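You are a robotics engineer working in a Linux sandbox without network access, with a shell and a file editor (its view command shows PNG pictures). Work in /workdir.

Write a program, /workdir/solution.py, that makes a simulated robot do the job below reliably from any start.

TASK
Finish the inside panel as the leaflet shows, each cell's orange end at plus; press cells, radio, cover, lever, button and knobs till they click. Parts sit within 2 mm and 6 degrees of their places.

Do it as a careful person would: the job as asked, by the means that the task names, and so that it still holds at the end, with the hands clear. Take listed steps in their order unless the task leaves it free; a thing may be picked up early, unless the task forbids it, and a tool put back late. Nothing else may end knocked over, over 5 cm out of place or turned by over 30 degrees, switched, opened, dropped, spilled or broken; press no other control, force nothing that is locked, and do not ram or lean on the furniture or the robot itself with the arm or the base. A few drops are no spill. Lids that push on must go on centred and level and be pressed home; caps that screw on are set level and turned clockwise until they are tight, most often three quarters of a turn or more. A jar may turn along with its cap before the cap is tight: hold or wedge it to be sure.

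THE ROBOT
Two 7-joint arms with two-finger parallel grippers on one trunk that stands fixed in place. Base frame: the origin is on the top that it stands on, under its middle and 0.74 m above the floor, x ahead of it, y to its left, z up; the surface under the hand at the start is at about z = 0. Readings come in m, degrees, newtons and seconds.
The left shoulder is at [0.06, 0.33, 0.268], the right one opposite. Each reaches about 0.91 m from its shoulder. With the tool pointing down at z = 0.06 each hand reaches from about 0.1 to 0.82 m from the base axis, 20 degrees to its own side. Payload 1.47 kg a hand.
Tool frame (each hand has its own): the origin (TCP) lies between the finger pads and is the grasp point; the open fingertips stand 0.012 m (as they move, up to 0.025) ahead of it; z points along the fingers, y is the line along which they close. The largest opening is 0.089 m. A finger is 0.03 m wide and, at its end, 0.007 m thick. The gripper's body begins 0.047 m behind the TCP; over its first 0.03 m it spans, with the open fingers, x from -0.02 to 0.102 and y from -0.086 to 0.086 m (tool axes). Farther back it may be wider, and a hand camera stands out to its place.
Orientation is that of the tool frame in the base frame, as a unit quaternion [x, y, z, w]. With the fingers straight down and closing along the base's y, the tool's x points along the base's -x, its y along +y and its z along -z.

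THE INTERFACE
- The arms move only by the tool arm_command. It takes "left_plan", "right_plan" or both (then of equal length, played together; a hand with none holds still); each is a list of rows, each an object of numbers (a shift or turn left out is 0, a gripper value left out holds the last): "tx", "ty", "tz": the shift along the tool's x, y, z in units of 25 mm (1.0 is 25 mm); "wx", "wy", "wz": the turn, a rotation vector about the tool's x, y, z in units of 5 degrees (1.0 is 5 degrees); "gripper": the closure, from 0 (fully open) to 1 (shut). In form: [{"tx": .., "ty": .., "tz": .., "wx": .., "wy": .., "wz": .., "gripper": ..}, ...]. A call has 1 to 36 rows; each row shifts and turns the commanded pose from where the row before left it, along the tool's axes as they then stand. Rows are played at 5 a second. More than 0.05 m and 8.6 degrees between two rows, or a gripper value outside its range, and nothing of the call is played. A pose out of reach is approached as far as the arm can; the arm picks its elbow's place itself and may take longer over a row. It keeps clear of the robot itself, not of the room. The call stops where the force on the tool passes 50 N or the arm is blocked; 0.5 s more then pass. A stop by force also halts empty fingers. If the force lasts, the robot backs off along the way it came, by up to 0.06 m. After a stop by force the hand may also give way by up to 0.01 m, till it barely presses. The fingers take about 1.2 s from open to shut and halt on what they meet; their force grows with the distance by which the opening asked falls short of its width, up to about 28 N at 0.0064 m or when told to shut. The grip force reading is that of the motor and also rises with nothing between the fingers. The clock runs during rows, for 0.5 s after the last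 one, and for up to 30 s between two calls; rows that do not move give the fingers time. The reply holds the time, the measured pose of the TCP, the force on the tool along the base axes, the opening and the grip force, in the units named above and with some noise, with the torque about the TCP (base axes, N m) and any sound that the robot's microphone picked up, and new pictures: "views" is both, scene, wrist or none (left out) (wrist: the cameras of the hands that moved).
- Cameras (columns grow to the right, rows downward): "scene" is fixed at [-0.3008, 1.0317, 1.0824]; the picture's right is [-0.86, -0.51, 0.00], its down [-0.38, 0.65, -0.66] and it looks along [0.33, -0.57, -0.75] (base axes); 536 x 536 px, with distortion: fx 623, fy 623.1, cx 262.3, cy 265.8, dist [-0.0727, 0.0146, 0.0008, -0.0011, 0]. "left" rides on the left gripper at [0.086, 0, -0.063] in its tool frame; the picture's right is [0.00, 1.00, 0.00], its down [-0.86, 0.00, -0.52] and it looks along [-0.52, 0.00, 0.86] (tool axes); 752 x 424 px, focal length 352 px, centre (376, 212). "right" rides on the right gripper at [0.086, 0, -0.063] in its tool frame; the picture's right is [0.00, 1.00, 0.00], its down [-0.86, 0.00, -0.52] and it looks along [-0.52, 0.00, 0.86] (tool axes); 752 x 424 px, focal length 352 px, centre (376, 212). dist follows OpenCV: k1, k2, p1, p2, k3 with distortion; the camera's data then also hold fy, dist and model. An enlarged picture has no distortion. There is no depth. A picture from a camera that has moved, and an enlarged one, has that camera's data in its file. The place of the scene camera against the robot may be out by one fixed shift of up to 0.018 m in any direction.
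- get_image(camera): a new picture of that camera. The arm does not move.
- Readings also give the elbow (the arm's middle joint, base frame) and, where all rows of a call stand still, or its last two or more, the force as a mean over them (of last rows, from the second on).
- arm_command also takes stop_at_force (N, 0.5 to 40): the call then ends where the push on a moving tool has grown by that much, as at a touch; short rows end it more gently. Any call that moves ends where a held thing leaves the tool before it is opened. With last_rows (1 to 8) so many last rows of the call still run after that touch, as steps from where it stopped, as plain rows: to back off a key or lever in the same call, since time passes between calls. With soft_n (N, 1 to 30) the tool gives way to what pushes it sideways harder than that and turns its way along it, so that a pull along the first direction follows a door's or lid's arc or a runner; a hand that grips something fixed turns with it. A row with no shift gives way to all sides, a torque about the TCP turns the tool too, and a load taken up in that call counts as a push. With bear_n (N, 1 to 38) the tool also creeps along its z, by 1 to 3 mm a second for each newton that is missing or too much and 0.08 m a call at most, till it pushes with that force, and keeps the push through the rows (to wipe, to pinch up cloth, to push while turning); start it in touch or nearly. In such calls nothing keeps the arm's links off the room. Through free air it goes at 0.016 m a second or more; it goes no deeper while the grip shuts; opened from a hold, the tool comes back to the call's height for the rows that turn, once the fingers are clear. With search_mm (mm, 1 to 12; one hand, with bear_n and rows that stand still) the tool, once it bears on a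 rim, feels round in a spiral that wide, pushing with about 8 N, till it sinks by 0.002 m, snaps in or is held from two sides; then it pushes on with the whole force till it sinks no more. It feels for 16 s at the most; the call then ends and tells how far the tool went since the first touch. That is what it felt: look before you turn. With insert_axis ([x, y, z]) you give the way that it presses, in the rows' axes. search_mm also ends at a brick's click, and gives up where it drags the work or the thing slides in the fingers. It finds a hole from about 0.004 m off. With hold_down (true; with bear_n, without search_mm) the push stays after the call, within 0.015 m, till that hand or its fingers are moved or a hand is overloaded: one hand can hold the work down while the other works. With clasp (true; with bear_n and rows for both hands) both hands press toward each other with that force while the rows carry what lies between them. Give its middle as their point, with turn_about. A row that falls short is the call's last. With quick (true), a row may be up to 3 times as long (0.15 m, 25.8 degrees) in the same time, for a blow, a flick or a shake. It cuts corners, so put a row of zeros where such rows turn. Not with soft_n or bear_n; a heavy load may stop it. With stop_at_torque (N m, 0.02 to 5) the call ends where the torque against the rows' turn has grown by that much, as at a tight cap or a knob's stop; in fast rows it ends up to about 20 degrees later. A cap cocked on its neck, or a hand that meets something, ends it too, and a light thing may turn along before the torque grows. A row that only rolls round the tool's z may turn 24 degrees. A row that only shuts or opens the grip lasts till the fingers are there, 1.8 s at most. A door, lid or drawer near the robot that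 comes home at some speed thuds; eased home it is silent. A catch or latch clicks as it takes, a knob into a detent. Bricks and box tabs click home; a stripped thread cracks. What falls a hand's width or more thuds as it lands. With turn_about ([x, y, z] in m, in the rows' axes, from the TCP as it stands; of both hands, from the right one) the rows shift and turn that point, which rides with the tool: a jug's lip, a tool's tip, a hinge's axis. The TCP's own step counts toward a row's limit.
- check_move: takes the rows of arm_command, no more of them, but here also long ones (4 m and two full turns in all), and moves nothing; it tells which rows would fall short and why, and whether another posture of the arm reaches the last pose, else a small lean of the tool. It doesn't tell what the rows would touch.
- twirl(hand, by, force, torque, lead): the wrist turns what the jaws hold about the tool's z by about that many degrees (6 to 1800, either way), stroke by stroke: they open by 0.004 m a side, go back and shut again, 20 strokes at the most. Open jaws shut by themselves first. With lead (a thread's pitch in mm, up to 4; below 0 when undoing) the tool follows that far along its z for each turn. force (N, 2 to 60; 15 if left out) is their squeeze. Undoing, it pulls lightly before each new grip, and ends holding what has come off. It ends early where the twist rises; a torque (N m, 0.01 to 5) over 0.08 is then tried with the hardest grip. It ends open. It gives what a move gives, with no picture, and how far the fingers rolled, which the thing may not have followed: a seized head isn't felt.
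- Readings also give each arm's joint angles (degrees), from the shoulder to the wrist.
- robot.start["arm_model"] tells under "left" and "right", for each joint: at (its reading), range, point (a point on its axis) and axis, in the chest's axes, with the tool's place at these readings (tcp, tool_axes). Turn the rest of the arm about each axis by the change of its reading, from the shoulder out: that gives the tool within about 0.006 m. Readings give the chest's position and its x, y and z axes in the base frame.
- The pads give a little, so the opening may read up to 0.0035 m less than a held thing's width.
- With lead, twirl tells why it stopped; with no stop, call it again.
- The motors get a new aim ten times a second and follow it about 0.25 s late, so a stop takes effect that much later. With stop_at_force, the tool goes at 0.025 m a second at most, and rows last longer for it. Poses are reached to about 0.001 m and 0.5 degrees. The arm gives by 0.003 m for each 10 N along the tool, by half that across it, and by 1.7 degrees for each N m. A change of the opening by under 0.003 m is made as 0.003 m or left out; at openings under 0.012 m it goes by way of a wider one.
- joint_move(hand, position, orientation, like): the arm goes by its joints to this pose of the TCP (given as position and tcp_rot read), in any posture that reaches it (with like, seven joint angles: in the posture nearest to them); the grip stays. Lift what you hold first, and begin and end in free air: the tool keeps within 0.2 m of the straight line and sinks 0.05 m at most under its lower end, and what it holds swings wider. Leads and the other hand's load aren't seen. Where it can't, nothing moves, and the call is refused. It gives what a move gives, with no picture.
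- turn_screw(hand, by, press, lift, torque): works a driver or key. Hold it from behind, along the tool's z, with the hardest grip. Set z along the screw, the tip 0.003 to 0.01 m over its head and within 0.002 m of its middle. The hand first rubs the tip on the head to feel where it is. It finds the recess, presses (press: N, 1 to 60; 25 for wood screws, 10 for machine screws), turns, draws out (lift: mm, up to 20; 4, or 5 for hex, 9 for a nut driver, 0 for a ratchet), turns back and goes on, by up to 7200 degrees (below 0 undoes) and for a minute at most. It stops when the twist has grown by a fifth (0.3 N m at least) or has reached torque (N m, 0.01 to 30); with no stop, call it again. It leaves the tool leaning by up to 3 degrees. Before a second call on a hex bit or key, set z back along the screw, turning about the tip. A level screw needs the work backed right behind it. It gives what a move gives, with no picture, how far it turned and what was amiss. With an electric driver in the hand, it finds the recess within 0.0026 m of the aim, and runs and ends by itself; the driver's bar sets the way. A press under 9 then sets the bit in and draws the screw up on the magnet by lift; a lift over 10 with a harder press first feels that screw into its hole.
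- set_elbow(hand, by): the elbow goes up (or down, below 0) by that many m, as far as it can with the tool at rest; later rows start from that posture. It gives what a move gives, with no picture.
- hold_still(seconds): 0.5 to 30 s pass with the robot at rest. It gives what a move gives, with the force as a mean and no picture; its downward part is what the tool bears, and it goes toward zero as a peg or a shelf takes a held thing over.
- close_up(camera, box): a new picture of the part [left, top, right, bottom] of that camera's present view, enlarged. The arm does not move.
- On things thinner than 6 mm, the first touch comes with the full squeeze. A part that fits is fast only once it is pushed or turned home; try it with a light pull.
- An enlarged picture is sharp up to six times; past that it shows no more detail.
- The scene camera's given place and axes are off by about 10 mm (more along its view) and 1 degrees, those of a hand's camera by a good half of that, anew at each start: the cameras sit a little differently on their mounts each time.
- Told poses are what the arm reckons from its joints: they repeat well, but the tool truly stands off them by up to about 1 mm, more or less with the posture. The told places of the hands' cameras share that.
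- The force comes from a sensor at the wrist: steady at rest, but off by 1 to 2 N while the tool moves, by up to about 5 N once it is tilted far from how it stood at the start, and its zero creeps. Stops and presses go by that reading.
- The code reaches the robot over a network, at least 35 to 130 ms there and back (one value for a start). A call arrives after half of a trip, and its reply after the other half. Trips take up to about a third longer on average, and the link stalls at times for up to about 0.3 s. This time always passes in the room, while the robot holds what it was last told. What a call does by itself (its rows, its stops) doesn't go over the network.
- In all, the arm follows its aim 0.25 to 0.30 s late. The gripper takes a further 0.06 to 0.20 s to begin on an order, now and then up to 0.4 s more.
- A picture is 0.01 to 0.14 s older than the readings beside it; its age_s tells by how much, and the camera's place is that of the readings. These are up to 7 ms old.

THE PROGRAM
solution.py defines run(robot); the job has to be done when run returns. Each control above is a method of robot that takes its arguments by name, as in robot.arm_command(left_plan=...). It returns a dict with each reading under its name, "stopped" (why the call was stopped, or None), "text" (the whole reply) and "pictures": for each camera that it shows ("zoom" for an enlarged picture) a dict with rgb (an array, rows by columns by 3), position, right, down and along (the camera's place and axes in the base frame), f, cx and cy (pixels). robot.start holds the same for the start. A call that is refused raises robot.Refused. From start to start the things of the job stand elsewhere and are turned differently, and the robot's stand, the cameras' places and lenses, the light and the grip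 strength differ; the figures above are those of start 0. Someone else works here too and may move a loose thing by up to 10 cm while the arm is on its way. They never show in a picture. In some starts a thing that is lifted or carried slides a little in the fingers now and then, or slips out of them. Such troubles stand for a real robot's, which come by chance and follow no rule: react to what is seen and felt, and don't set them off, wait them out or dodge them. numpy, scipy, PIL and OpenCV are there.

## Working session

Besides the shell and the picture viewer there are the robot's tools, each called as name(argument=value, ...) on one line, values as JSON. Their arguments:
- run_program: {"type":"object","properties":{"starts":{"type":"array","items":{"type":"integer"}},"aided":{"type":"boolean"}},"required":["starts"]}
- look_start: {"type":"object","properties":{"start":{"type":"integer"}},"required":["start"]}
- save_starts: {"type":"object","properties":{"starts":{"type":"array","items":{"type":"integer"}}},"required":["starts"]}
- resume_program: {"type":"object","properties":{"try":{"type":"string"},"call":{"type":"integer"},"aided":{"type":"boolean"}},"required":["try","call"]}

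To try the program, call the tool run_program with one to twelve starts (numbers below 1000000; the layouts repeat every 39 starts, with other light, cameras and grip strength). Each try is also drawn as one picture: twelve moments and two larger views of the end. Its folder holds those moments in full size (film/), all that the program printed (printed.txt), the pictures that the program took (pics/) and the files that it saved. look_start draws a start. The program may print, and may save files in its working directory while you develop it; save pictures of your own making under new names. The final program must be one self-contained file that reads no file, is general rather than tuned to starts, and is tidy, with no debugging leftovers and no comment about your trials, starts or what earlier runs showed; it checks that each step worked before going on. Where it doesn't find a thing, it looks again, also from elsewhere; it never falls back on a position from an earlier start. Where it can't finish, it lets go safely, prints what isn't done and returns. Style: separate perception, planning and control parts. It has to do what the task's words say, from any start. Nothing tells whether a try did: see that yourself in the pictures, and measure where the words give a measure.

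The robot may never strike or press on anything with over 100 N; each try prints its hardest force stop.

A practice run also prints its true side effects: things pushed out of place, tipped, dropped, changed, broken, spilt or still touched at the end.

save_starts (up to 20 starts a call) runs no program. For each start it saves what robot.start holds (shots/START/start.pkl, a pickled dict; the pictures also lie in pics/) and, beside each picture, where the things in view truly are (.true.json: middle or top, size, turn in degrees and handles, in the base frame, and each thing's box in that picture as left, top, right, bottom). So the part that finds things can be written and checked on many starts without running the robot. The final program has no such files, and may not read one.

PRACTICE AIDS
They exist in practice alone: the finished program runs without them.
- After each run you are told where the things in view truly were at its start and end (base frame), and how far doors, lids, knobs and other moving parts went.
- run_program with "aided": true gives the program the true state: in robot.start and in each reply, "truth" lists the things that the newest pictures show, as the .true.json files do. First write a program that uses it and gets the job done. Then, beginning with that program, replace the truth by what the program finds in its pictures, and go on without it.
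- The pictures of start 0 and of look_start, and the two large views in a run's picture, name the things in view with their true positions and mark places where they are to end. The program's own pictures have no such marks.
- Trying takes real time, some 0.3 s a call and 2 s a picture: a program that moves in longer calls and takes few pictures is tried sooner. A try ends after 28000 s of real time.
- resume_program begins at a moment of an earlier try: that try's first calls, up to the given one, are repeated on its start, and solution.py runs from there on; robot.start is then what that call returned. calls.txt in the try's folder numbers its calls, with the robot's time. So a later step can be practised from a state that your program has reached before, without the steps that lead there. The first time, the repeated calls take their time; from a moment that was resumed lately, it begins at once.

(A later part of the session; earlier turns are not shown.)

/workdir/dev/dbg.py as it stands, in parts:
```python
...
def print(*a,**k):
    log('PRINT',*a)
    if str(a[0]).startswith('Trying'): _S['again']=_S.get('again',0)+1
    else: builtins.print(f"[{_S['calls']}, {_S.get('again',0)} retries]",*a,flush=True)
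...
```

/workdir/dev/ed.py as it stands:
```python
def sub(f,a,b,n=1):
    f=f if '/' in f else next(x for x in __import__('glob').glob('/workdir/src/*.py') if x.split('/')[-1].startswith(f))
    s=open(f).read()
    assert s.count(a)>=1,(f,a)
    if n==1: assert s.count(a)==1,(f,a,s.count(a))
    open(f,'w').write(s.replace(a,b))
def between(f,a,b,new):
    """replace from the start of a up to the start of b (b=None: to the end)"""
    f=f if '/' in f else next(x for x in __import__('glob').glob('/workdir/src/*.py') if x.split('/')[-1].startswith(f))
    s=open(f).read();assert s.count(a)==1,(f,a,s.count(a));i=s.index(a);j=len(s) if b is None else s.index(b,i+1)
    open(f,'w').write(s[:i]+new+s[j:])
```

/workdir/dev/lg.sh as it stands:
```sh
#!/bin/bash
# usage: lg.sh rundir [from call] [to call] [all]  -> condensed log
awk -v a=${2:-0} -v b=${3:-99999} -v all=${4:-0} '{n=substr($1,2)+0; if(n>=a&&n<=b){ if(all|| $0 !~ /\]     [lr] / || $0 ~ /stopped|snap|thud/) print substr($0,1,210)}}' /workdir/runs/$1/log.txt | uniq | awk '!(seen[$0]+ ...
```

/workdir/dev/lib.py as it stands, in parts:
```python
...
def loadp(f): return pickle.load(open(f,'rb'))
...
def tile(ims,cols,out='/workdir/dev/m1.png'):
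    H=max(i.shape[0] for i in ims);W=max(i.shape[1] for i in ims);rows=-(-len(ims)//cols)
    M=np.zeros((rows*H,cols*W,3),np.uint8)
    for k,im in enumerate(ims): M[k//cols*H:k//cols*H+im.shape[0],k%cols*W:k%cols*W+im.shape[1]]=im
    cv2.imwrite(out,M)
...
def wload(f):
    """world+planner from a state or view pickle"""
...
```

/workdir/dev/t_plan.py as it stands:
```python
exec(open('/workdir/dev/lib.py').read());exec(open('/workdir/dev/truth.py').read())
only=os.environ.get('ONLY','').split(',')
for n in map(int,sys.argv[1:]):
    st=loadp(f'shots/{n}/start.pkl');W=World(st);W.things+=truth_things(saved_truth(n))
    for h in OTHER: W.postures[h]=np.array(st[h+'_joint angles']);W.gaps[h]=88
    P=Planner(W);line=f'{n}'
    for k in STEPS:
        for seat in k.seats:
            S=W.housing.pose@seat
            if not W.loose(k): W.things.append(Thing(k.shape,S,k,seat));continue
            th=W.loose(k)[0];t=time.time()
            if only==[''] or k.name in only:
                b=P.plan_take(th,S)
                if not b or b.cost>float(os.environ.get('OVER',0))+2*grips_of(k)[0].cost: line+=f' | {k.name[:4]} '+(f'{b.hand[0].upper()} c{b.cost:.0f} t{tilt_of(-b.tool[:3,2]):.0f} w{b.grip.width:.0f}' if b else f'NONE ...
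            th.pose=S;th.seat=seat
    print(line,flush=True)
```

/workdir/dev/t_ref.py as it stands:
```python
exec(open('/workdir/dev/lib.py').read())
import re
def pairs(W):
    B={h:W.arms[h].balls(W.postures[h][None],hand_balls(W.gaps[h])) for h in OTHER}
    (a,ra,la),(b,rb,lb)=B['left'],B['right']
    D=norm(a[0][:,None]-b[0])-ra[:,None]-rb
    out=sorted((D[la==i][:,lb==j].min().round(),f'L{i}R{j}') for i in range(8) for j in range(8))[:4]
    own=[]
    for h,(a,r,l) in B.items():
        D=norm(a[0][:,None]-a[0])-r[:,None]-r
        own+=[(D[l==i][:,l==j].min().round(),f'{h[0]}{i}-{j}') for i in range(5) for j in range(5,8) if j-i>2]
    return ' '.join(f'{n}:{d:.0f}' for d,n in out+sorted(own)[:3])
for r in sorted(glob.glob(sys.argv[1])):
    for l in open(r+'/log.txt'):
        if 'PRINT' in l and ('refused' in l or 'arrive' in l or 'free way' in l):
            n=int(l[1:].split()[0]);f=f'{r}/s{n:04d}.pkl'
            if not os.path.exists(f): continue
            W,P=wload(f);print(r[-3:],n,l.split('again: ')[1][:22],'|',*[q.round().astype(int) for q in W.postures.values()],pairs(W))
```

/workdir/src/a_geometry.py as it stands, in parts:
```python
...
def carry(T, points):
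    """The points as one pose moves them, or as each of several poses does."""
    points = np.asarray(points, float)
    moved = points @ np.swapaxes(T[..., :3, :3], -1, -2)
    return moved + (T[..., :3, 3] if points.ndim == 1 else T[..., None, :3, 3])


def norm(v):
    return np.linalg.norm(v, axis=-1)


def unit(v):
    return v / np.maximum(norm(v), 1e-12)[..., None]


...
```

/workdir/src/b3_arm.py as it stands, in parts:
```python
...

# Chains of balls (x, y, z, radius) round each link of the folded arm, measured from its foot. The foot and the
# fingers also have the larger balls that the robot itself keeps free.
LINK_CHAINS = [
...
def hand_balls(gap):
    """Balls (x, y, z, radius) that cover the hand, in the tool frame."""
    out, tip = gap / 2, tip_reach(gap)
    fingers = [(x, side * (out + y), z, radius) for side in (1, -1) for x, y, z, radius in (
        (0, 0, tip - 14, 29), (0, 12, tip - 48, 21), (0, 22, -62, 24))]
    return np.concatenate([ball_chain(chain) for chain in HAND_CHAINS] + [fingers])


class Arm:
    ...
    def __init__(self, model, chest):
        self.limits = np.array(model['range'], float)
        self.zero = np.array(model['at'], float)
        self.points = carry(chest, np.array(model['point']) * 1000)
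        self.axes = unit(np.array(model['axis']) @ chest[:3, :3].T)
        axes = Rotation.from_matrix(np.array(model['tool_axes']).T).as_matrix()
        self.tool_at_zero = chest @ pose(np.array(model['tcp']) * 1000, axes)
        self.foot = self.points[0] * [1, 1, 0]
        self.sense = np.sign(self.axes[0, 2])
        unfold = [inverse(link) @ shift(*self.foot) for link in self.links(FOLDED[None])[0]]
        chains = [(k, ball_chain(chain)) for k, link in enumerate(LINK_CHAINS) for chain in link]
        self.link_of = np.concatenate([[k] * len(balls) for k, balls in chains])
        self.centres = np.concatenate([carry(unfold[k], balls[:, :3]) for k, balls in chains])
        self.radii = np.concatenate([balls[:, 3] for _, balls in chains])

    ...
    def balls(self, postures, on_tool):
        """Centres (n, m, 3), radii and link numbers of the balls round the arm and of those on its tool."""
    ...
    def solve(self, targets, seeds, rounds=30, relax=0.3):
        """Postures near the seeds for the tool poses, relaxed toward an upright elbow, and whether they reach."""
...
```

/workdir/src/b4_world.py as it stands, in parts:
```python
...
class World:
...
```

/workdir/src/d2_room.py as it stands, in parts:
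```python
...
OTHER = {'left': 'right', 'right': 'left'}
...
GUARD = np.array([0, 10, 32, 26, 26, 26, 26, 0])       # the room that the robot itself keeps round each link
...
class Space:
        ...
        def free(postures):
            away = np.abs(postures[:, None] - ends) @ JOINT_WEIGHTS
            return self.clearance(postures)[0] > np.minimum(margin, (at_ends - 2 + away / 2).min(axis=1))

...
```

```bash
cd /workdir; export OMP_NUM_THREADS=1; cat > dev/t_arm2.py <<'E'
exec(open('/workdir/dev/lib.py').read())
ims=[]
for n in (5,26,13,2):
    st=loadp(f'shots/{n}/start.pkl');W=World(st);p=st['pictures']['scene'];sc=1.35
    im=cv2.resize(p['rgb'][:,:,::-1],None,fx=sc,fy=sc,interpolation=cv2.INTER_CUBIC)
    Rm=np.array([p['right'],p['down'],p['along']]);dirs=unit(np.random.default_rng(0).normal(size=(600,3)))
    for h in OTHER:
        c,r,l=W.arms[h].balls(np.array([st[h+'_joint angles']]),hand_balls(88));M=np.zeros(im.shape[:2],np.uint8)
        for q,rr in zip(c[0],r):
            L=(q+rr*dirs-np.array(p['position'])*1000)@Rm.T
            if L[:,2].min()<20: continue
            u=(L[:,:2]/L[:,2:]*p['f']+[p['cx'],p['cy']])*sc
            cv2.fillConvexPoly(M,cv2.convexHull(u.astype(np.int32)),1)
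        cv2.drawContours(im,cv2.findContours(M,cv2.RETR_LIST,cv2.CHAIN_APPROX_NONE)[0],-1,(0,0,255) if h=='left' else (0,200,0),1)
    ims.append(im)
tile(ims,2)
for h in OTHER: print(h,W.arms[h].sense,W.arms[h].axes.round(2).tolist(),st[h+'_joint angles'])
E
python3 dev/t_arm2.py
```

```text
left -1.0 [[0.0, 0.0, -1.0], [-0.85, 0.53, 0.0], [0.22, 0.36, -0.91], [-0.65, 0.75, 0.14], [-0.73, -0.66, 0.18], [-0.67, 0.74, -0.0], [0.0, 0.0, 1.0]] [-58.2, -25.1, 19.0, 124.6, 8.1, 79.4, 137.7]
right 1.0 [[0.0, 0.0, 1.0], [-0.33, 0.94, 0.0], [0.23, 0.08, 0.97], [-0.64, 0.76, 0.09], [0.74, 0.65, -0.18], [-0.66, 0.75, 0.0], [-0.0, 0.0, -1.0]] [19.4, 13.8, 21.2, 87.8, -5.0, 79.4, -138.9]
```

View /workdir/dev/m1.png

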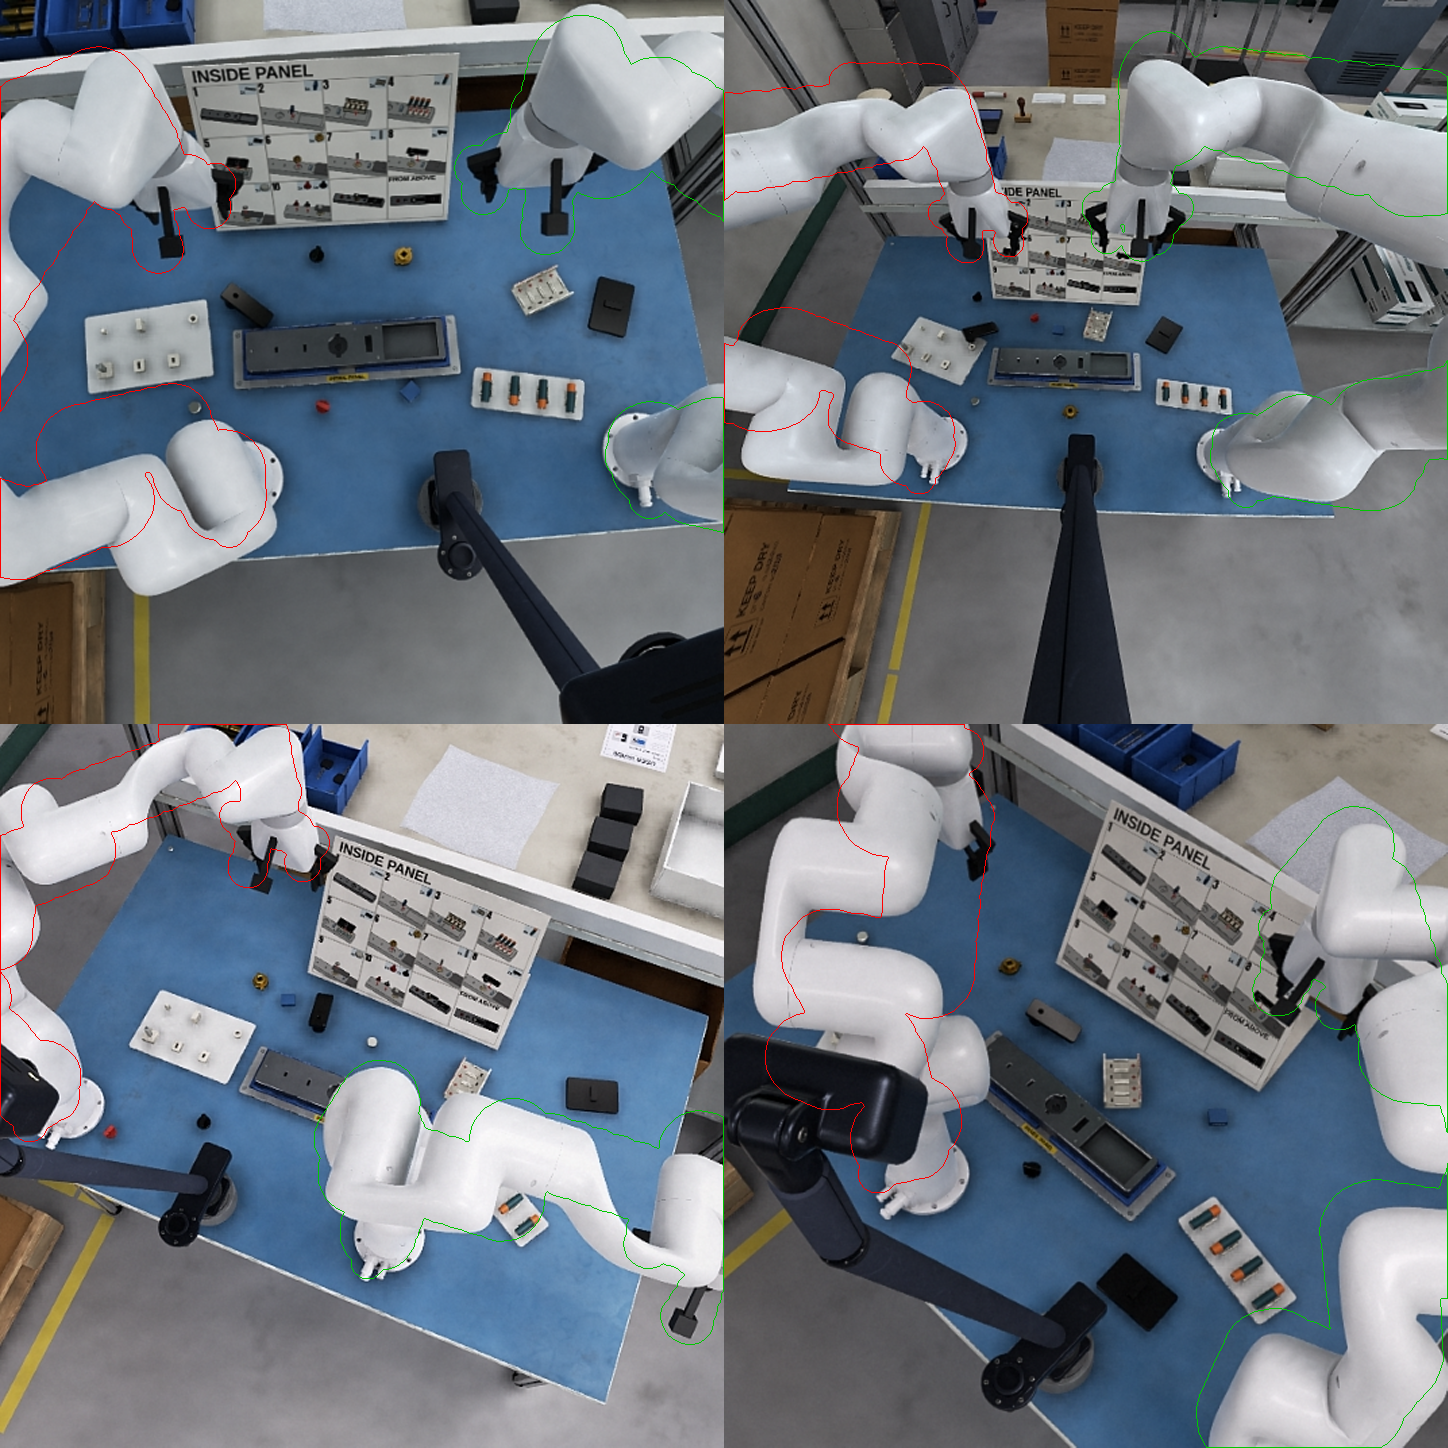

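```bash
cd /workdir; export OMP_NUM_THREADS=1; cat > /tmp/e.py <<'E'
exec(open('/workdir/dev/ed.py').read())
sub('b3',"carry(unfold[k], balls[:, :3]) for","carry(unfold[k], balls[:, :3] * (1, self.sense, 1)) for")
sub('b3',"# Chains of balls (x, y, z, radius) round each link of the folded arm, measured from its foot. The foot and the\n# fingers also have the larger balls that the robot itself keeps free.","# Chains of balls (x, y, z, radius) round each link of the folded right arm, measured from its foot; the left arm\n# is its mirror image. The foot and the fingers also have the larger balls that the robot itself keeps free.")
E
python3 /tmp/e.py; cat > dev/t_ref2.py <<'E'
exec(open('/workdir/dev/lib.py').read())
import collections
R=[r for r in loadp('runs/030_start0/recs.pkl') if r['k']>2];W=World(loadp('shots/0/start.pkl'));out=collections.defaultdict(list)
for r in R:
    h=r['hand'];o=OTHER[h];q,ok=W.arms[h].solve(r['T'][None],r['postures'][h][None],rounds=40,relax=.3)
    if not ok[0]: continue
    a,ra,la=W.arms[h].balls(q,hand_balls(30));b,rb,lb=W.arms[o].balls(r['postures'][o][None],hand_balls(88))
    D=norm(a[0][:,None]-b[0])-ra[:,None]-rb;E=D-GUARD[lb];i,j=np.unravel_index(E.argmin(),D.shape)
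    out[r['why'][-9:],int(la[i]),int(lb[j]),'cam' if la[i]==7 and hand_balls(30)[i-(la<7).sum(),0]>40 else ''].append(E.min())
for k,v in sorted(out.items()): print(k,len(v),np.percentile(v,[0,10,50,90,100]).round())
E
python3 dev/t_ref2.py; python3 dev/t_ref.py 'runs/029*' | uniq | cut -c1-8,33-140
```

```text
("ot's body", 6, 2, '') 22 [-24. -22. -10.   1.   4.]
("ot's body", 7, 0, '') 12 [-2. -1.  5.  7.  7.]
("ot's body", 7, 0, 'cam') 14 [-15. -15.  -9.  -9.  -9.]
("ot's body", 7, 1, '') 4 [-1. -1. -0.  1.  1.]
('other arm', 6, 2, '') 168 [-54. -40. -24. -11.   1.]
('other arm', 6, 3, '') 10 [-29. -29. -15. -12. -11.]
('other arm', 7, 1, 'cam') 6 [2. 2. 2. 3. 3.]
('other arm', 7, 2, '') 142 [-33. -29. -21. -15.  -7.]
('other arm', 7, 2, 'cam') 78 [-45. -36. -27. -20.  -3.]
125 292  [-82  -8  -3 108   0  64   0] [-93 -32  -3 165  -3  62  -1] L3R4:431 L3R3:432 L2R3:435 L2R4:458 r2-5:87 r1-
128 338  [-33  -8  -2 108   0  64   0] [ 69  22   4  99  -1  59 149] L2R6:40 L2R7:47 L1R7:70 L2R5:90 l2-5:223 r2-5:2
128 348  [-33  -8  -2 108   0  64   0] [ 73  25   4  96  -1  58 142] L2R6:3 L2R7:7 L1R7:25 L2R5:52 l2-5:223 l4-7:242
128 355  [-33  -8  -2 108   0  64   0] [ 72  26   5  97  -2  57 133] L2R6:2 L2R7:3 L1R7:21 L1R6:47 l2-5:223 r2-5:241
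128 359  [-33  -8  -2 108   0  64   0] [ 72  26   5  97  -2  57 133] L2R6:2 L2R7:3 L1R7:21 L1R6:47 l2-5:223 r2-5:241
128 373  [-82  -8  -3 108   0  64   0] [ 60  26  20 103 -11  53 116] L2R6:7 L2R7:19 L1R7:31 L1R6:43 r2-5:219 l2-5:22
128 379  [-82  -8  -3 108   0  64   0] [ 46  29  36 100 -19  58 -96] L2R6:3 L2R7:18 L1R7:37 L1R6:49 r2-5:213 l2-5:22
128 388  [-82  -8  -3 108   0  64   0] [ 71  21   6 101  -2  58 114] L2R7:10 L2R6:16 L1R7:27 L1R6:70 l2-5:223 r2-5:2
128 397  [-82  -8  -3 108   0  64   0] [ 75  21   2 101  -1  58  58] L2R6:10 L2R7:13 L1R7:32 L1R6:64 l2-5:223 r2-5:2
128 409  [-35  -8   0 108   0  64   0] [ 73   8   5 106   0  66  79] L2R7:13 L2R6:31 L1R7:44 L3R6:90 l2-5:224 r2-5:2
128 426  [-81  -8  -3 108  -1  64   0] [  51   28   30  103  -16   54 -121] L2R6:6 L2R7:22 L1R7:40 L1R6:42 r2-5:211 
128 503  [-82  -8  -3 108  -1  64   0] [69 24  6 86 -2 71 50] L2R7:13 L2R6:28 L1R7:44 L3R6:68 l2-5:224 r4-7:237 l4-7
142 352  [-34  -8  -1 108   0  64   0] [ 72  15   4 111  -1  54 115] L2R7:12 L2R6:34 L1R7:38 L1R6:77 r2-5:217 l2-5:2
142 359  [-34  -8  -1 108   0  64   0] [  79   11    2  120    0   50 -108] L2R6:18 L2R7:22 L1R7:44 L1R6:60 r2-5:200
142 365  [-34  -8  -1 108   0  64   0] [ 77   8   5 122   0  50  90] L2R6:26 L2R7:27 L1R7:51 L1R6:69 r2-5:194 l2-5:2
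142 374  [-82  -8  -3 108  -1  64   0] [ 78  20   5 113  -2  47  44] L2R6:21 L0R7:35 L1R7:35 L2R7:35 r2-5:213 l2-5:2
142 381  [-82  -8  -3 108  -1  64   0] [ 77  18   6 114  -2  48 145] L2R6:27 L2R7:34 L1R7:36 L1R6:48 r2-5:210 l2-5:2
142 399  [-35  -8   0 108   0  64   0] [  68   18   10  111   -4   52 -156] L2R6:17 L2R7:22 L1R7:45 L1R6:56 r2-5:214
142 405  [-35  -8   0 108   0  64   0] [ 79  11   3 120   3  50 112] L2R6:18 L2R7:18 L1R7:40 L1R6:58 r2-5:200 l2-5:2
142 411  [-35  -8   0 108   0  64   0] [  62   15   20  118  -11   50 -135] L2R6:12 L2R7:24 L1R7:50 L1R6:51 r2-5:191
147 319  [  86  -30   -4  170 -168  -35  110] [-82  -8  -3 108  -1  64   0] L5R2:371 L5R3:386 L6R2:386 L5R1:393 l1-6
147 340  [-32  -8  -3 108   0  64   0] [ 71  16   4 112 -18  64 -36] L2R6:40 L2R7:56 L1R7:77 L1R6:87 r2-5:215 l2-5:2
147 346  [-32  -8  -3 108   0  64   0] [ 77  17   2 113 -18  63  41] L2R6:8 L2R7:47 L1R6:55 L1R7:74 r2-5:213 l2-5:22
```

```bash
cd /workdir; export OMP_NUM_THREADS=1; (OVER=14 python3 dev/t_plan.py 0 4 5 7 9 11 13 18 24 26 28 30 31 34 35 36 37 > dev/p1.txt 2>&1 &) ; grep SURVEY runs/029_start127/log.txt | cut -c1-900 | head -3;  dev/lg.sh 029_start127 300 420 | grep -E "recogn|search|ADV|confirm" | cut -c1-200 | head -30
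```

```text
[35 44.6] SURVEY 12s [('EASEL', [600.0, -18.0]), ('FIXTURE', [272.0, 51.0]), ('HOUSING', [272.0, 51.0]), ('PARTS_BOARD', [304.0, 363.0]), ('CELL_BOARD', [252.0, -259.0])] [([83.0, -116.0], [69.0, 100.0]), ([49.0, 39.0], [9.0, 20.0]), ([88.0, 456.0], [40.0, 40.0]), ([159.0, 501.0], [30.0, 34.0]), ([249.0, -283.0], [18.0, 50.0]), ([249.0, -234.0], [16.0, 50.0]), ([251.0, -331.0], [18.0, 50.0]), ([252.0, -187.0], [14.0, 48.0]), ([308.0, 400.0], [44.0, 88.0]), ([353.0, -149.0], [30.0, 30.0]), ([354.0, 312.0], [23.0, 24.0]), ([413.0, -448.0], [72.0, 104.0])]
[383 740.2] SURVEY 6s [('EASEL', [600.0, -18.0]), ('FIXTURE', [270.0, 51.0]), ('HOUSING', [270.0, 51.0]), ('PARTS_BOARD', [303.0, 363.0]), ('CELL_BOARD', [253.0, -260.0])] [([158.0, 502.0], [32.0, 32.0]), ([355.0, 312.0], [24.0, 25.0])]
[407 796.4] SURVEY 7s [('EASEL', [600.0, -18.0]), ('FIXTURE', [270.0, 51.0]), ('HOUSING', [270.0, 51.0]), ('PARTS_BOARD', [304.0, 363.0]), ('CELL_BOARD', [252.0, -259.0])] [([47.0, 41.0], [8.0, 24.0]), ([158.0, 501.0], [30.0, 32.0]), ([355.0, 312.0], [20.0, 22.0])]
[300 557.0]   recognise 4s [308. 400.] [44. 88.] ['lever'] -> ('lever', 0.89, False, array([308.4, 394.8,  14.7]), 20, None)
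[304 565.9]   confirm spindle [-1.5  0.4 -0.1  0.2 -0.   0.1] 0.84 [263.  435.8  24.9]
[309 574.3] ADVANCE spindle
[324 600.1] ADVANCE lever
[327 605.1]   recognise 8s [353.6 311.8] [23.3 24.1] ['button', 'thumb knob', 'privacy knob'] -> ('thumb knob', 0.91, False, array([353.3, 309.8,  18. ]), 0, None)
[331 617.6]   confirm lever [-1.1 -0.5 -0.1 -0.   0.1 -0.1] 0.96 [307.3 394.3  14.5]
[336 626.4] ADVANCE lever
[354 663.1] ADVANCE button
[357 667.4]   recognise 4s [49.4 38.9] [ 8.9 20. ] ['button', 'thumb knob'] -> None
[360 679.3]   recognise 8s [49.4 38.9] [ 8.9 20. ] ['button', 'thumb knob', 'privacy knob'] -> None
[360 679.3]   search 12s [49.4 38.9  0. ] [ 8.9 20. ] button -> None
[364 707.2]   recognise 8s [49.4 38.9] [ 8.9 20. ] ['button', 'thumb knob', 'privacy knob'] -> ('button', 0.63, False, array([41.5, 28.6, 10.4]), 90, None)
[383 740.2] ADVANCE button
[387 755.1]   recognise 8s [354.5 311.5] [24.  25.5] ['thumb knob', 'button', 'privacy knob'] -> ('thumb knob', 0.86, False, array([355., 311.,  18.]), 0, None)
[389 765.7]   recognise 7s [158. 502.] [32. 32.] ['privacy knob', 'thumb knob'] -> ('privacy knob', 0.89, False, array([157.8, 501.4,  13. ]), 0, None)
[411 812.0]   recognise 4s [355. 312.] [20. 22.] ['button', 'thumb knob'] -> ('thumb knob', 0.88, False, array([355.6, 310.8,  17.9]), 0, None)
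[413 818.9]   recognise 6s [158. 501.] [30. 32.] ['privacy knob', 'thumb knob'] -> ('privacy knob', 0.89, False, array([157.8, 501.7,  13. ]), 0, None)
[416 831.0]   recognise 8s [46.6 41.5] [ 7.8 24.1] ['button', 'thumb knob', 'privacy knob'] -> None
[420 847.7]   recognise 8s [46.6 41.5] [ 7.8 24.1] ['button', 'thumb knob', 'privacy knob'] -> None
[420 847.7]   search 13s [46.6 41.5  0. ] [ 7.8 24.1] button -> None
```

```bash
cd /workdir; cat src/c2_chart.py; sed -n 1,400p src/c3_parts.py
```

```text
# ======================================================================================
# Perception: a chart of the table, the furniture on it and the patches that may be parts
# ======================================================================================

MAT_SPREAD, BOARD_SPREAD = np.array([0.13, 0.07, 0.5]), np.array([0.2, 0.16, 0.7])


def find_mount(views, gaps):
    """The camera's true pose on its hand, from pictures of the fingers at several gaps."""
    sights = [(view.placed(CAMERA), finger_shape(round(gap, 1), True)) for view, gap in zip(views, gaps)]
    fit = max((fit_shape(sights, CAMERA @ shift(0, y, z) @ inverse(CAMERA), (7, 7, 10, 0.7, 0.7, 0.7), CAMERA, 9, 150)
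               for y in (-6, 6) for z in (-15, 0, 15)), key=lambda fit: fit.support)
    fit = fit_shape(sights, fit.pose, (2, 2, 2, 0.6, 0.6, 0.6), fit.pose @ CAMERA, 1.5)
    return inverse(fit.pose) @ CAMERA, fit.support


def unlike(view, ground, spread):
    """How far each pixel's colour is from that of the ground around it; under 1 it counts as ground."""
    if ground.sum() < 200:
        return np.full(ground.shape, 9.0)
    colour, ground = view.colour[::4, ::4], ground[::4, ::4]
    usual = background = np.median(colour[ground], axis=0)
    for tolerance in (2.2, 1.0):
        weight = (ground & (norm((colour - background) / spread) < tolerance))[..., None]
        sums = cv2.GaussianBlur(np.dstack([colour * weight, weight]).astype(np.float32), (0, 0), 8 * view.focal / FOCAL)
        background = (sums[..., :3] + 0.002 * usual) / (sums[..., 3:] + 0.002)
    return norm((view.colour - cv2.resize(background, view.size)) / spread)


def foreign(view, furniture):
    """For each pixel: 0 where it looks like the mat or a board, 1 where it doesn't, NaN where neither is to be seen."""
    placed = [(thing.shape, thing.pose) for thing in furniture]
    boards = view.cover([item for item in placed if item[0] in BOARDS], 3)
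    free = ~view.cover([item for item in placed if item[0] not in BOARDS] + view.blockers, 3)
    blue = view.colour[..., 0] > 0.35
    away = unlike(view, free & blue & ~boards, MAT_SPREAD)
    away = np.where(boards, np.minimum(away, unlike(view, free & boards & ~blue, BOARD_SPREAD)), away)
    return np.where(free, np.clip(away - 0.6, 0, 1), np.nan).astype(np.float32)


class Chart:
    """The table from above as some views show it, leaving out what the given things explain."""
    PITCH, CORNER, SIZE = 2.0, np.array([-200, -960]), (510, 960)

    def __init__(self, views, things, level=8.0):
        places = np.stack(np.indices(self.SIZE), axis=-1) * self.PITCH + self.CORNER
        places = np.dstack([places, np.full(self.SIZE, level)])
        self.seen, self.strange = np.zeros(self.SIZE), np.zeros(self.SIZE)
        self.hues = {hue: np.zeros(self.SIZE) for hue in HUES}
        for view in views:
            pixels = view.project(places)
            strange = view.sample(foreign(view, things), pixels)
            weight = (np.isfinite(strange) & view.holds(pixels, 2)) * unit(view.eye - places)[..., 2] ** 4
            strange = np.nan_to_num(strange) * weight
            self.seen += weight
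            self.strange += strange
            for hue, total in self.hues.items():
                total += HUES[hue](view.sample(view.colour, pixels)) * strange
        self.share = self.strange / np.maximum(self.seen, 1e-6)
        self.bare = (self.seen > 0) & (self.share < 0.3)

    def place(self, cells):
        return np.asarray(cells) * self.PITCH + self.CORNER

    def inside(self, outline):
        cells = ((outline - self.CORNER) / self.PITCH).round().astype(np.int32)
        return cv2.fillConvexPoly(np.zeros(self.SIZE, np.uint8), cv2.convexHull(cells[:, ::-1].copy()), 1) > 0

    def table(self):
        """The outline of the mat."""
        regions, _ = ndimage.label(ndimage.binary_opening(self.bare, iterations=4))
        areas = np.bincount(regions.ravel())[1:]
        places = self.place(np.argwhere(np.isin(regions, 1 + np.flatnonzero(areas > 0.1 * areas.max()))))
        return places[ConvexHull(places).vertices]

    def patches(self, table, keen=False):
        """What may be parts; when keen, fainter and smaller spots count too."""
        strange = (self.share > (0.3 if keen else 0.55)) & ndimage.binary_erosion(self.inside(table), iterations=3)
        strange = ndimage.binary_opening(ndimage.binary_closing(strange), np.ones((2, 2) if keen else (3, 3)))
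        regions, count = ndimage.label(strange)
        found = []
        for region in (regions == k for k in range(1, count + 1)):
            if region.sum() * self.PITCH ** 2 > (60 if keen else 110):
                place, size, angle = cv2.minAreaRect(self.place(np.argwhere(region)).astype(np.float32))
                hues = {hue: total[region].sum() / self.strange[region].sum() for hue, total in self.hues.items()}
                found.append(Patch(shift(*place) @ turn(Z, angle), size, hues))
        return found


def best_rectangle(evidence, size, rim=12):
    """Where on the chart a rectangle with evidence inside and none around it lies best."""
    small = cv2.resize(evidence.astype(np.float32), None, fx=0.5, fy=0.5, interpolation=cv2.INTER_AREA)
    pitch, best = 2 * Chart.PITCH, (-np.inf, None)
    half = int(norm(np.add(size, 2 * rim)) / 2 / pitch) + 1
    grid = np.stack(np.mgrid[-half:half + 1, -half:half + 1], axis=-1) * pitch
    for angle in range(-90, 90, 3):
        beyond = (np.abs(grid @ turn(Z, angle)[:2, :2]) - np.divide(size, 2)).max(axis=-1)
        inner, ring = beyond < 0, (beyond >= 0) & (beyond < rim)
        border = inner & (beyond > -rim)
        scores = cv2.filter2D(small, -1, inner / inner.sum() + 0.5 * (border / border.sum() - ring / ring.sum()),
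                              borderType=cv2.BORDER_CONSTANT)
        cell = np.unravel_index(scores.argmax(), scores.shape)
        if scores[cell] > best[0]:
            best = scores[cell], shift(*(np.multiply(cell, pitch) + Chart.PITCH / 2 + Chart.CORNER)) @ turn(Z, angle)
    return best


def find_furniture(views, known):
    """The table's outline, and those of the easel, the fixture and the two boards that are newly found."""
    chart = Chart(views, known, level=5)
    table = chart.table()
    evidence = np.where(chart.inside(table), np.where(chart.seen > 0, 2 * chart.share - 1, 0), -0.2)
    things = []
    for shape, height in ((EASEL, 0), (FIXTURE, HOUSING_TOP), (PARTS_BOARD, 0), (CELL_BOARD, 0)):
        if any(thing.shape is shape for thing in known):
            continue
        score, T = best_rectangle(evidence, (shape.high - shape.low)[:2])
        fits = []
        for angle in (0, 180):
            start = T @ turn(Z, angle) @ shift(*-shape.middle[:2], height)
            if shape is not EASEL or start[0, 0] > 0:
                sights = [(view, HOUSING if shape is FIXTURE else shape) for view in views]
                fits.append(fit_shape(sights, start, (6, 6, 0, 0, 0, 2), reach=10))
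        fit = max(fits, key=lambda fit: fit.support)
        if score > 0.8:
            things += [Thing(shape, fit.pose)] + [Thing(HOUSING, fit.pose)] * (shape is FIXTURE)
            evidence[chart.inside(carry(fit.pose, shape.corners)[:, :2])] = -1
    return table, things
# ======================================================================================
# Perception: which part lies at a place, and how
# ======================================================================================

def turned_down(direction):
    return pose(rotation=Rotation.align_vectors([-Z], [direction])[0].as_matrix())


def poses_on_level(kind, downs):
    """The part with each direction that makes a difference pointing down, its middle over the origin."""
    distinct = []
    for down in downs:
        if all((carry(kind.turns, down) @ other).max() < 0.96 for other in distinct):
            distinct.append(down)
    return [shift(*-carry(T, kind.shape.middle)[:2], -carry(T, kind.shape.corners)[:, 2].min()) @ T
            for T in map(turned_down, distinct)]


@functools.cache
def resting_poses(kind):
    """The ways in which a part can lie on a level surface."""
    corners = kind.shape.corners - kind.filling.mean(axis=0)
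    faces = ConvexHull(corners).equations
    tipped = unit(at_height(circle(0.1, 12), -1))
    return poses_on_level(kind, [down for *down, offset in faces[np.argsort(-faces[:, 3])]
                                 if (corners @ (tipped @ turned_down(down)[:3, :3]).T).max(axis=0).min() > 0.02 - offset])


@functools.cache
def leaning_poses(kind, count=110):
    """The ways in which it can lie against something, evenly spread."""
    heights, angles = np.linspace(-0.99, 0.99, count), np.arange(count) * np.pi * (3 - np.sqrt(5))
    return poses_on_level(kind, np.c_[np.sqrt(1 - heights[:, None] ** 2) * np.c_[np.cos(angles), np.sin(angles)], heights])


def ring_round(mask, width):
    return (cv2.dilate(mask.astype(np.uint8), np.ones((2 * width + 1,) * 2)) > 0) & ~mask


def evidence_picture(view):
    """Three layers: two for the way in which an edge runs at each pixel, one for whether it is foreign."""
    down, right = np.gradient(cv2.GaussianBlur(view.tone, (0, 0), 0.9), axis=(0, 1))
    doubled = np.dstack([(down ** 2 - right ** 2).sum(axis=2), -2 * (down * right).sum(axis=2)])
    slope = np.sqrt(norm(doubled))
    plain = slope / (slope + 5) * (1 - view.taken)
    layers = np.dstack([unit(doubled) * plain[..., None], np.nan_to_num(view.foreign, nan=0.5)])
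    return cv2.GaussianBlur(layers.astype(np.float32), (0, 0), 1.8)


def template(view, shape, T):
    """What the evidence picture should show of a shape at this pose."""
    index, rim = shape.seen_from(carry(inverse(T), view.eye))
    points = carry(T, shape.points[index])
    pixels = view.project(points)
    x, y = ((view.project(points + shape.tangents[index] @ T[:3, :3].T * 0.1) - pixels) * (1 + rim[:, None])).T
    lengths = np.hypot(x, y) + 1e-9
    layers = np.zeros((*view.size[::-1], 3), np.float32)
    columns, rows = np.clip(pixels.round().astype(int), 0, view.size - 1).T
    np.add.at(layers[..., :2], (rows, columns), np.c_[x * x - y * y, 2 * x * y] / lengths[:, None] / lengths.sum())
    inside = view.cover([(shape, T)])
    ring = ring_round(inside, 4)
    layers[..., 2] = 0.5 * (inside / inside.sum() - ring / ring.sum())
    return layers


def guesses(view, kind, rests, place, reach):
    """Rough poses for a part that lies in one of the given ways within reach of a place, the likeliest first."""
    pitch = kind.shape.radius / 40
    slack = int(reach / pitch)
    near = view.window(place + 10 * Z, pitch, 54)
    picture = evidence_picture(view.window(place + 10 * Z, pitch, 54 + slack))
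    found = []
    for rest in rests:
        middle = near.on_level(near.size // 2, place[2] + carry(rest, kind.shape.middle)[2])
        period = 360 // kind.order if abs(rest[2, :3] @ kind.axis) > 0.99 else 360
        trials = []
        for yaw in range(0, period, 10):
            T = shift(*middle[:2], place[2]) @ turn(Z, yaw) @ rest
            _, score, _, corner = cv2.minMaxLoc(cv2.matchTemplate(picture, template(near, kind.shape, T), cv2.TM_CCORR))
            trials.append((score, yaw, shift(*near.on_level(near.size // 2 + corner - slack, middle[2]) - middle) @ T))
        for handicap in (0, 0.05, 0.1):
            if trials:
                score, yaw, T = max(trials, key=lambda trial: trial[0])
                found.append((score - handicap, T))
                trials = [trial for trial in trials if 25 < (trial[1] - yaw) % period < period - 25]
    return [T for _, T in sorted(found, key=lambda guess: -guess[0])]


def badge_evidence(view, kind, T):
    """Up to 1 each for seeing the part's badge where the pose has it and for missing it at the other end."""
    total = 0.0
    for sign, end in ((1, T), (-1, T @ kind.badge.flip)):
        points = carry(end, kind.badge.points)
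        seen = view.holds(view.project(points)) & ~view.blocked(points, 0.5)
        seen &= ~kind.shape.hides(carry(inverse(T), points), carry(inverse(T), view.eye), -0.02)
        pixels = view.project(points[seen])
        if seen.mean() > 0.2 and np.linalg.eigvalsh(np.cov(pixels.T))[0] > 2:
            colour = view.sample(view.colour, pixels)
            shown = 5 * (HUES[kind.badge.hue](colour).mean() if kind.badge.hue else norm(colour[:, ::2].std(axis=0)))
            total += sign * np.clip(2 * shown - 1, -1, 1)
    return total


def standing_out(view, kind, T):
    """Up to 0.25 where the pose covers what is foreign; less for each hue that the part shouldn't or should have."""
    inside = view.cover([(kind.shape, T)])
    ring = ring_round(inside, int(3 * view.focal / view.depth(T[:3, 3])) + 1)
    within, around = (np.r_[np.nan_to_num(view.foreign[mask & (view.taken == 0)], nan=unknown), [0.5] * 50].mean()
                      for mask, unknown in ((inside, 0.75), (ring, 0.25)))
    colour = view.colour[inside & (view.taken == 0)]
    shares = {hue: test(colour).sum() / max(len(colour), 1) for hue, test in HUES.items()}
    wrong = sum(share < 0.08 if hue == kind.hue else hue != 'blue' and share > 0.15 for hue, share in shares.items())
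    return 0.25 * (within - around) - 0.3 * wrong


@dataclass
class Match:
    kind: Kind
    pose: np.ndarray
    quality: float              # above GOOD_MATCH for a part that is really there
    weight: float               # grows with how much of the picture the part explains
    leaning: bool = False


GOOD_MATCH = 0.6
STRAY_REACH = 40.0


def match(view, kind, start, spread, reach):
    fit = fit_shape([(view, kind.shape)], start, spread, shift(*carry(start, kind.shape.middle)), reach, most=250)
    if not fit.length:
        return Match(kind, start, 0.0, 0.0)
    points = carry(fit.pose, kind.shape.points[kind.shape.seen_from(carry(inverse(fit.pose), view.eye))[0]])
    in_sight = (view.holds(view.project(points)) & ~view.blocked(points)).mean()
    quality = ((fit.support + fit.outline) / 2 + standing_out(view, kind, fit.pose)) * min(1, in_sight / 0.4)
    return Match(kind, kind.upright(fit.pose), quality, np.sqrt(fit.length) * (quality - 0.35))


def heaviest(matches, count):
    return sorted(matches, key=lambda found: -found.weight)[:count]


def laid_down(view, found, world):
    """The match with the part resting on the level under it, in the way that is nearest to how it seemed."""
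    kind, middle = found.kind, carry(found.pose, found.kind.shape.middle)
    downs = -np.concatenate([rest @ kind.turns for rest in resting_poses(kind)])[:, 2, :3] @ found.pose[:3, :3].T
    down = downs[downs[:, 2].argmin()]
    if kind.order > 4 and 5 < tilt_of(found.pose[:3, :3] @ kind.axis) < 175:
        across = unit(np.cross(found.pose[:3, :3] @ kind.axis, Z))
        down = unit(down - across * (down @ across))
    T = shift(*middle) @ turned_down(down) @ shift(*-middle) @ found.pose
    corners = carry(T, kind.shape.corners)
    low = corners[:, 2].min()
    level = np.median(world.level_at(corners[corners[:, 2] < low + 1, :2]))
    start = shift(*view.on_level(view.project(middle), middle[2] + level - low) - middle) @ T
    return match(view, kind, start, (1, 1, 0.2, 0.3, 0.3, 2), 1.5)


def settled(view, found, world):
    """A rough match made exact: the part rests on the level under it, unless it plainly leans on something."""
    kind, lying = found.kind, laid_down(view, found, world)
    leaning = match(view, kind, lying.pose, (2, 2, 2, 6, 6, 4), kind.shape.radius / 6)
    leaning = match(view, kind, leaning.pose, (1, 1, 1, 3, 3, 2), 2)
    lying, = heaviest([lying, laid_down(view, leaning, world)], 1)
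    uneven = np.ptp(world.ground_under(carry(lying.pose, kind.shape.points[::7]))) > 1.5
    tilted = tilt_of((leaning.pose @ inverse(lying.pose))[:3, 2]) > (2 if uneven else 4)
    return replace(leaning, leaning=True) if tilted and leaning.quality > lying.quality + (0.04 if uneven else 0.12) else lying


def recognise(view, patch, kinds, world):
    """The best match in one view for one of the kinds resting at a patch, or None."""
    place = np.r_[patch.pose[:2, 3], world.level_at(patch.pose[None, :2, 3])]
    rough = [match(view, kind, T, (2, 2, 0.3, 0.3, 0.3, 5), kind.shape.radius / 8) for kind in kinds
             for T in guesses(view, kind, resting_poses(kind), place, 10 + abs(kind.shape.radius - norm(patch.size) / 2))[:7]]
    exact = [settled(view, found, world) for found in heaviest(rough, 3)]
    return max((found for found in exact if found.quality > GOOD_MATCH), key=lambda found: found.weight, default=None)


def pinned_down(found, view, across):
    """A match from one view, its distance and its tilt set right by a view from another side."""
    kind, middle = found.kind, carry(found.pose, found.kind.shape.middle)
    ray, sights = unit(middle - view.eye), [(view, kind.shape), (across, kind.shape)]
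    frames = [shift(*middle + way * ray) @ inverse(turned_down(ray)) for way in (0, -10, 10, -20, 20, -30, 30)]
    fit = max((fit_shape(sights, shift(*frame[:3, 3] - middle) @ found.pose, (1, 1, 5, 4, 4, 2), frame, 6, most=120)
               for frame in frames), key=lambda fit: fit.support)
    fit = fit_shape(sights, fit.pose, (2, 2, 2, 5, 5, 5), shift(*carry(fit.pose, kind.shape.middle)), 2.5, most=250)
    both = [match(each, kind, fit.pose, (0.5, 0.5, 0.5, 0, 0, 0), 1) for each in (view, across)]
    return Match(kind, kind.upright(fit.pose), np.mean([m.quality for m in both]), sum(m.weight for m in both), True)


def seat_under(kind, T, world):
    """The free seat that a part lies squarely in or just above, if any."""
    for seat in (seat @ spin for seat in world.free_seats(kind) for spin in kind.turns):
        distance, angle = apart(world.housing.pose @ seat, T)
        if norm((T - world.housing.pose @ seat)[:2, 3]) < 2 and angle < 9 and distance < kind.lead:
            return seat
    return None


def possible(found, world):
    """Whether a part can be there: it neither hangs in the air nor lies inside something, other than its socket."""
    kind, points = found.kind, carry(found.pose, np.r_[found.kind.shape.points[::7], found.kind.shape.corners])
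    over = points[:, 2] - world.ground_under(points)
    ends = [found.pose] + ([found.pose @ kind.badge.flip] if kind.badge else [])
    return over.min() < 4 and over.max(axis=0).min() > -4 or any(
        norm((T - world.housing.pose @ seat)[:2, 3]) < 6 and abs(T[2, 2]) > 0.85 and T[2, 3] > HOUSING_TOP + seat[2, 3] - 3
        for T in ends for seat in world.free_seats(kind))


def search(views, patch, kind, world):
    """The match on which two views agree for a part that lies anyhow near a patch, in a seat perhaps; or None."""
    place, reach = patch.pose[:2, 3], STRAY_REACH if patch.stray else 10 + abs(kind.shape.radius - norm(patch.size) / 2)
    levels = world.level_at(place + np.r_[circle(reach, 8), circle(2 * reach, 16)])
    levels = (levels.min(), levels.max()) if np.ptp(levels) > 15 else (np.median(levels),)
    seats = [shift(z=height) @ world.housing.pose @ seat @ spin for seat in world.free_seats(kind)
             for height in np.linspace(0, kind.lead, 3) for spin in kind.turns[:1 if kind.order > 4 else 2]]
    seats = [T for T in seats if norm(T[:2, 3] - place) < reach + kind.shape.radius]
    best, ways = Match(kind, np.eye(4), 0.0, 0.0), [(resting_poses(kind), 8), (leaning_poses(kind), 20)]
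    for (rests, count), (view, across) in itertools.product(ways[:len(patch.looks) - 1], (views[::-1], views)):
        starts = [T for level in levels for T in guesses(view, kind, rests, np.r_[place, level], reach)[:count]]
        rough = [match(view, kind, T, (2, 2, 2, 7, 7, 6), kind.shape.radius / 5) for T in starts + seats]
        exact = [pinned_down(found, view, across) for found in heaviest(rough, 4)]
        best, = heaviest([found for found in exact if possible(found, world)] + [best], 1)
        if best.quality > GOOD_MATCH + 0.1:
            break
    if best.quality < GOOD_MATCH - 0.05:
        return None
    lying = laid_down(views[-1], best, world)
    near = norm(carry(lying.pose, kind.shape.corners) - carry(best.pose, kind.shape.corners)).max() < 4
    return lying if near and lying.quality > best.quality - 0.08 else best


def right_way_round(views, found):
    """The match, turned end for end if the badge says so; None if the views don't tell."""
    if not found.kind.badge:
        return found
    evidence = sum(badge_evidence(view, found.kind, found.pose) for view in views)
    if abs(evidence) < 0.4:
        return None
    turned = found.pose @ (found.kind.badge.flip if evidence < 0 else np.eye(4))
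    return replace(found, pose=match(views[-1], found.kind, turned, (0.5, 0.5, 0.2, 0.3, 0.3, 1), 1).pose)


def confirm(view, thing):
    """The pose of a loose part as a new view shows it, or None if it is no longer there."""
    spread = (2, 2, 1, 2, 2, 2) if thing.leaning else (3, 3, 0.2, 0.3, 0.3, 3)
    found = match(view, thing.kind, thing.pose, spread, 6)
    turned = thing.kind.badge and badge_evidence(view, thing.kind, found.pose) < -0.4
    return found.pose if found.quality > GOOD_MATCH - (0.15 if thing.leaning else 0.08) and not turned else None


def find_in_hand(view, tool, load, slack=1.0):
    """The pose in the tool of a held part, which may have slid or swivelled between the pads."""
    pads = tool @ shift(z=tip_reach(load.width) - 4)
    sights, start = [(view, load.kind.shape)], tool @ load.in_tool
    held = fit_shape(sights, start, np.array([0.6, 0.3, 0.6, 0.5, 3, 2]) * slack, pads, 2.5 * slack)
    slid = fit_shape(sights, start, (4, 0.3 * slack, 4, 0.5 * slack, 12, 2), pads, 12)
    slid = fit_shape(sights, slid.pose, (1, 0.3, 1, 0.5, 3, 2), pads, 2.5)
    return inverse(tool) @ (slid if slid.support > held.support + 0.1 else held).pose


def find_socket(views, housing, seat, base=None):
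    """Where a seat lies, from ever closer views of the housing and of the part that forms its socket, if any."""
    for view, doubt in zip(views, (2.0, 0.7)):
        fit = fit_shape([(view, HOUSING)], housing, np.array([1, 1, 0, 0, 0, 0.2]) * doubt,
                        housing @ shift(y=seat[1, 3]), 2 * doubt)
        housing = fit.pose if fit.support > 0.25 else housing
    if base is None:
        return housing, housing @ seat
    view = copy.copy(views[-1])
    view.blockers = [(shape, T) for shape, T in view.blockers if shape is not base.kind.shape]
    start = housing @ base.seat
    fit = fit_shape([(view, base.shape)], start, (0.5, 0.5, 0.1, 0.1, 0.1, 0.7), housing @ seat, 1.5)
    return housing, (fit.pose if fit.support > 0.4 else start) @ inverse(base.seat) @ seat
```

```bash
cd /workdir; export OMP_NUM_THREADS=1; ls runs/029_start127/pics | head -14 | tr '\n' ' '; ls runs/029_start127/v03[0-9]*.jpg runs/029_start127/v0[4-7]*.jpg | wc -l; python3 - <<'E'
exec(open('/workdir/dev/lib.py').read())
ims=[]
for f in ['v0327_rec*','v0387_rec*','v0364_rec*']:
    W,P,v,d=wload('runs/029_start127/'+f+'.pkl');im=cv2.imread(glob.glob('runs/029_start127/'+f+'.jpg')[0])
    ims+=[im,cv2.cvtColor(np.nan_to_num(v.foreign*255,nan=100).astype(np.uint8),8)]
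tile(ims,2)
E
```

```text
000_left.json 000_left.png 000_right.json 000_right.png 000_scene.json 000_scene.png 007_left.json 007_left.png 010_left.json 010_left.png 012_left.json 012_left.png 014_left.json 014_left.png 222
```

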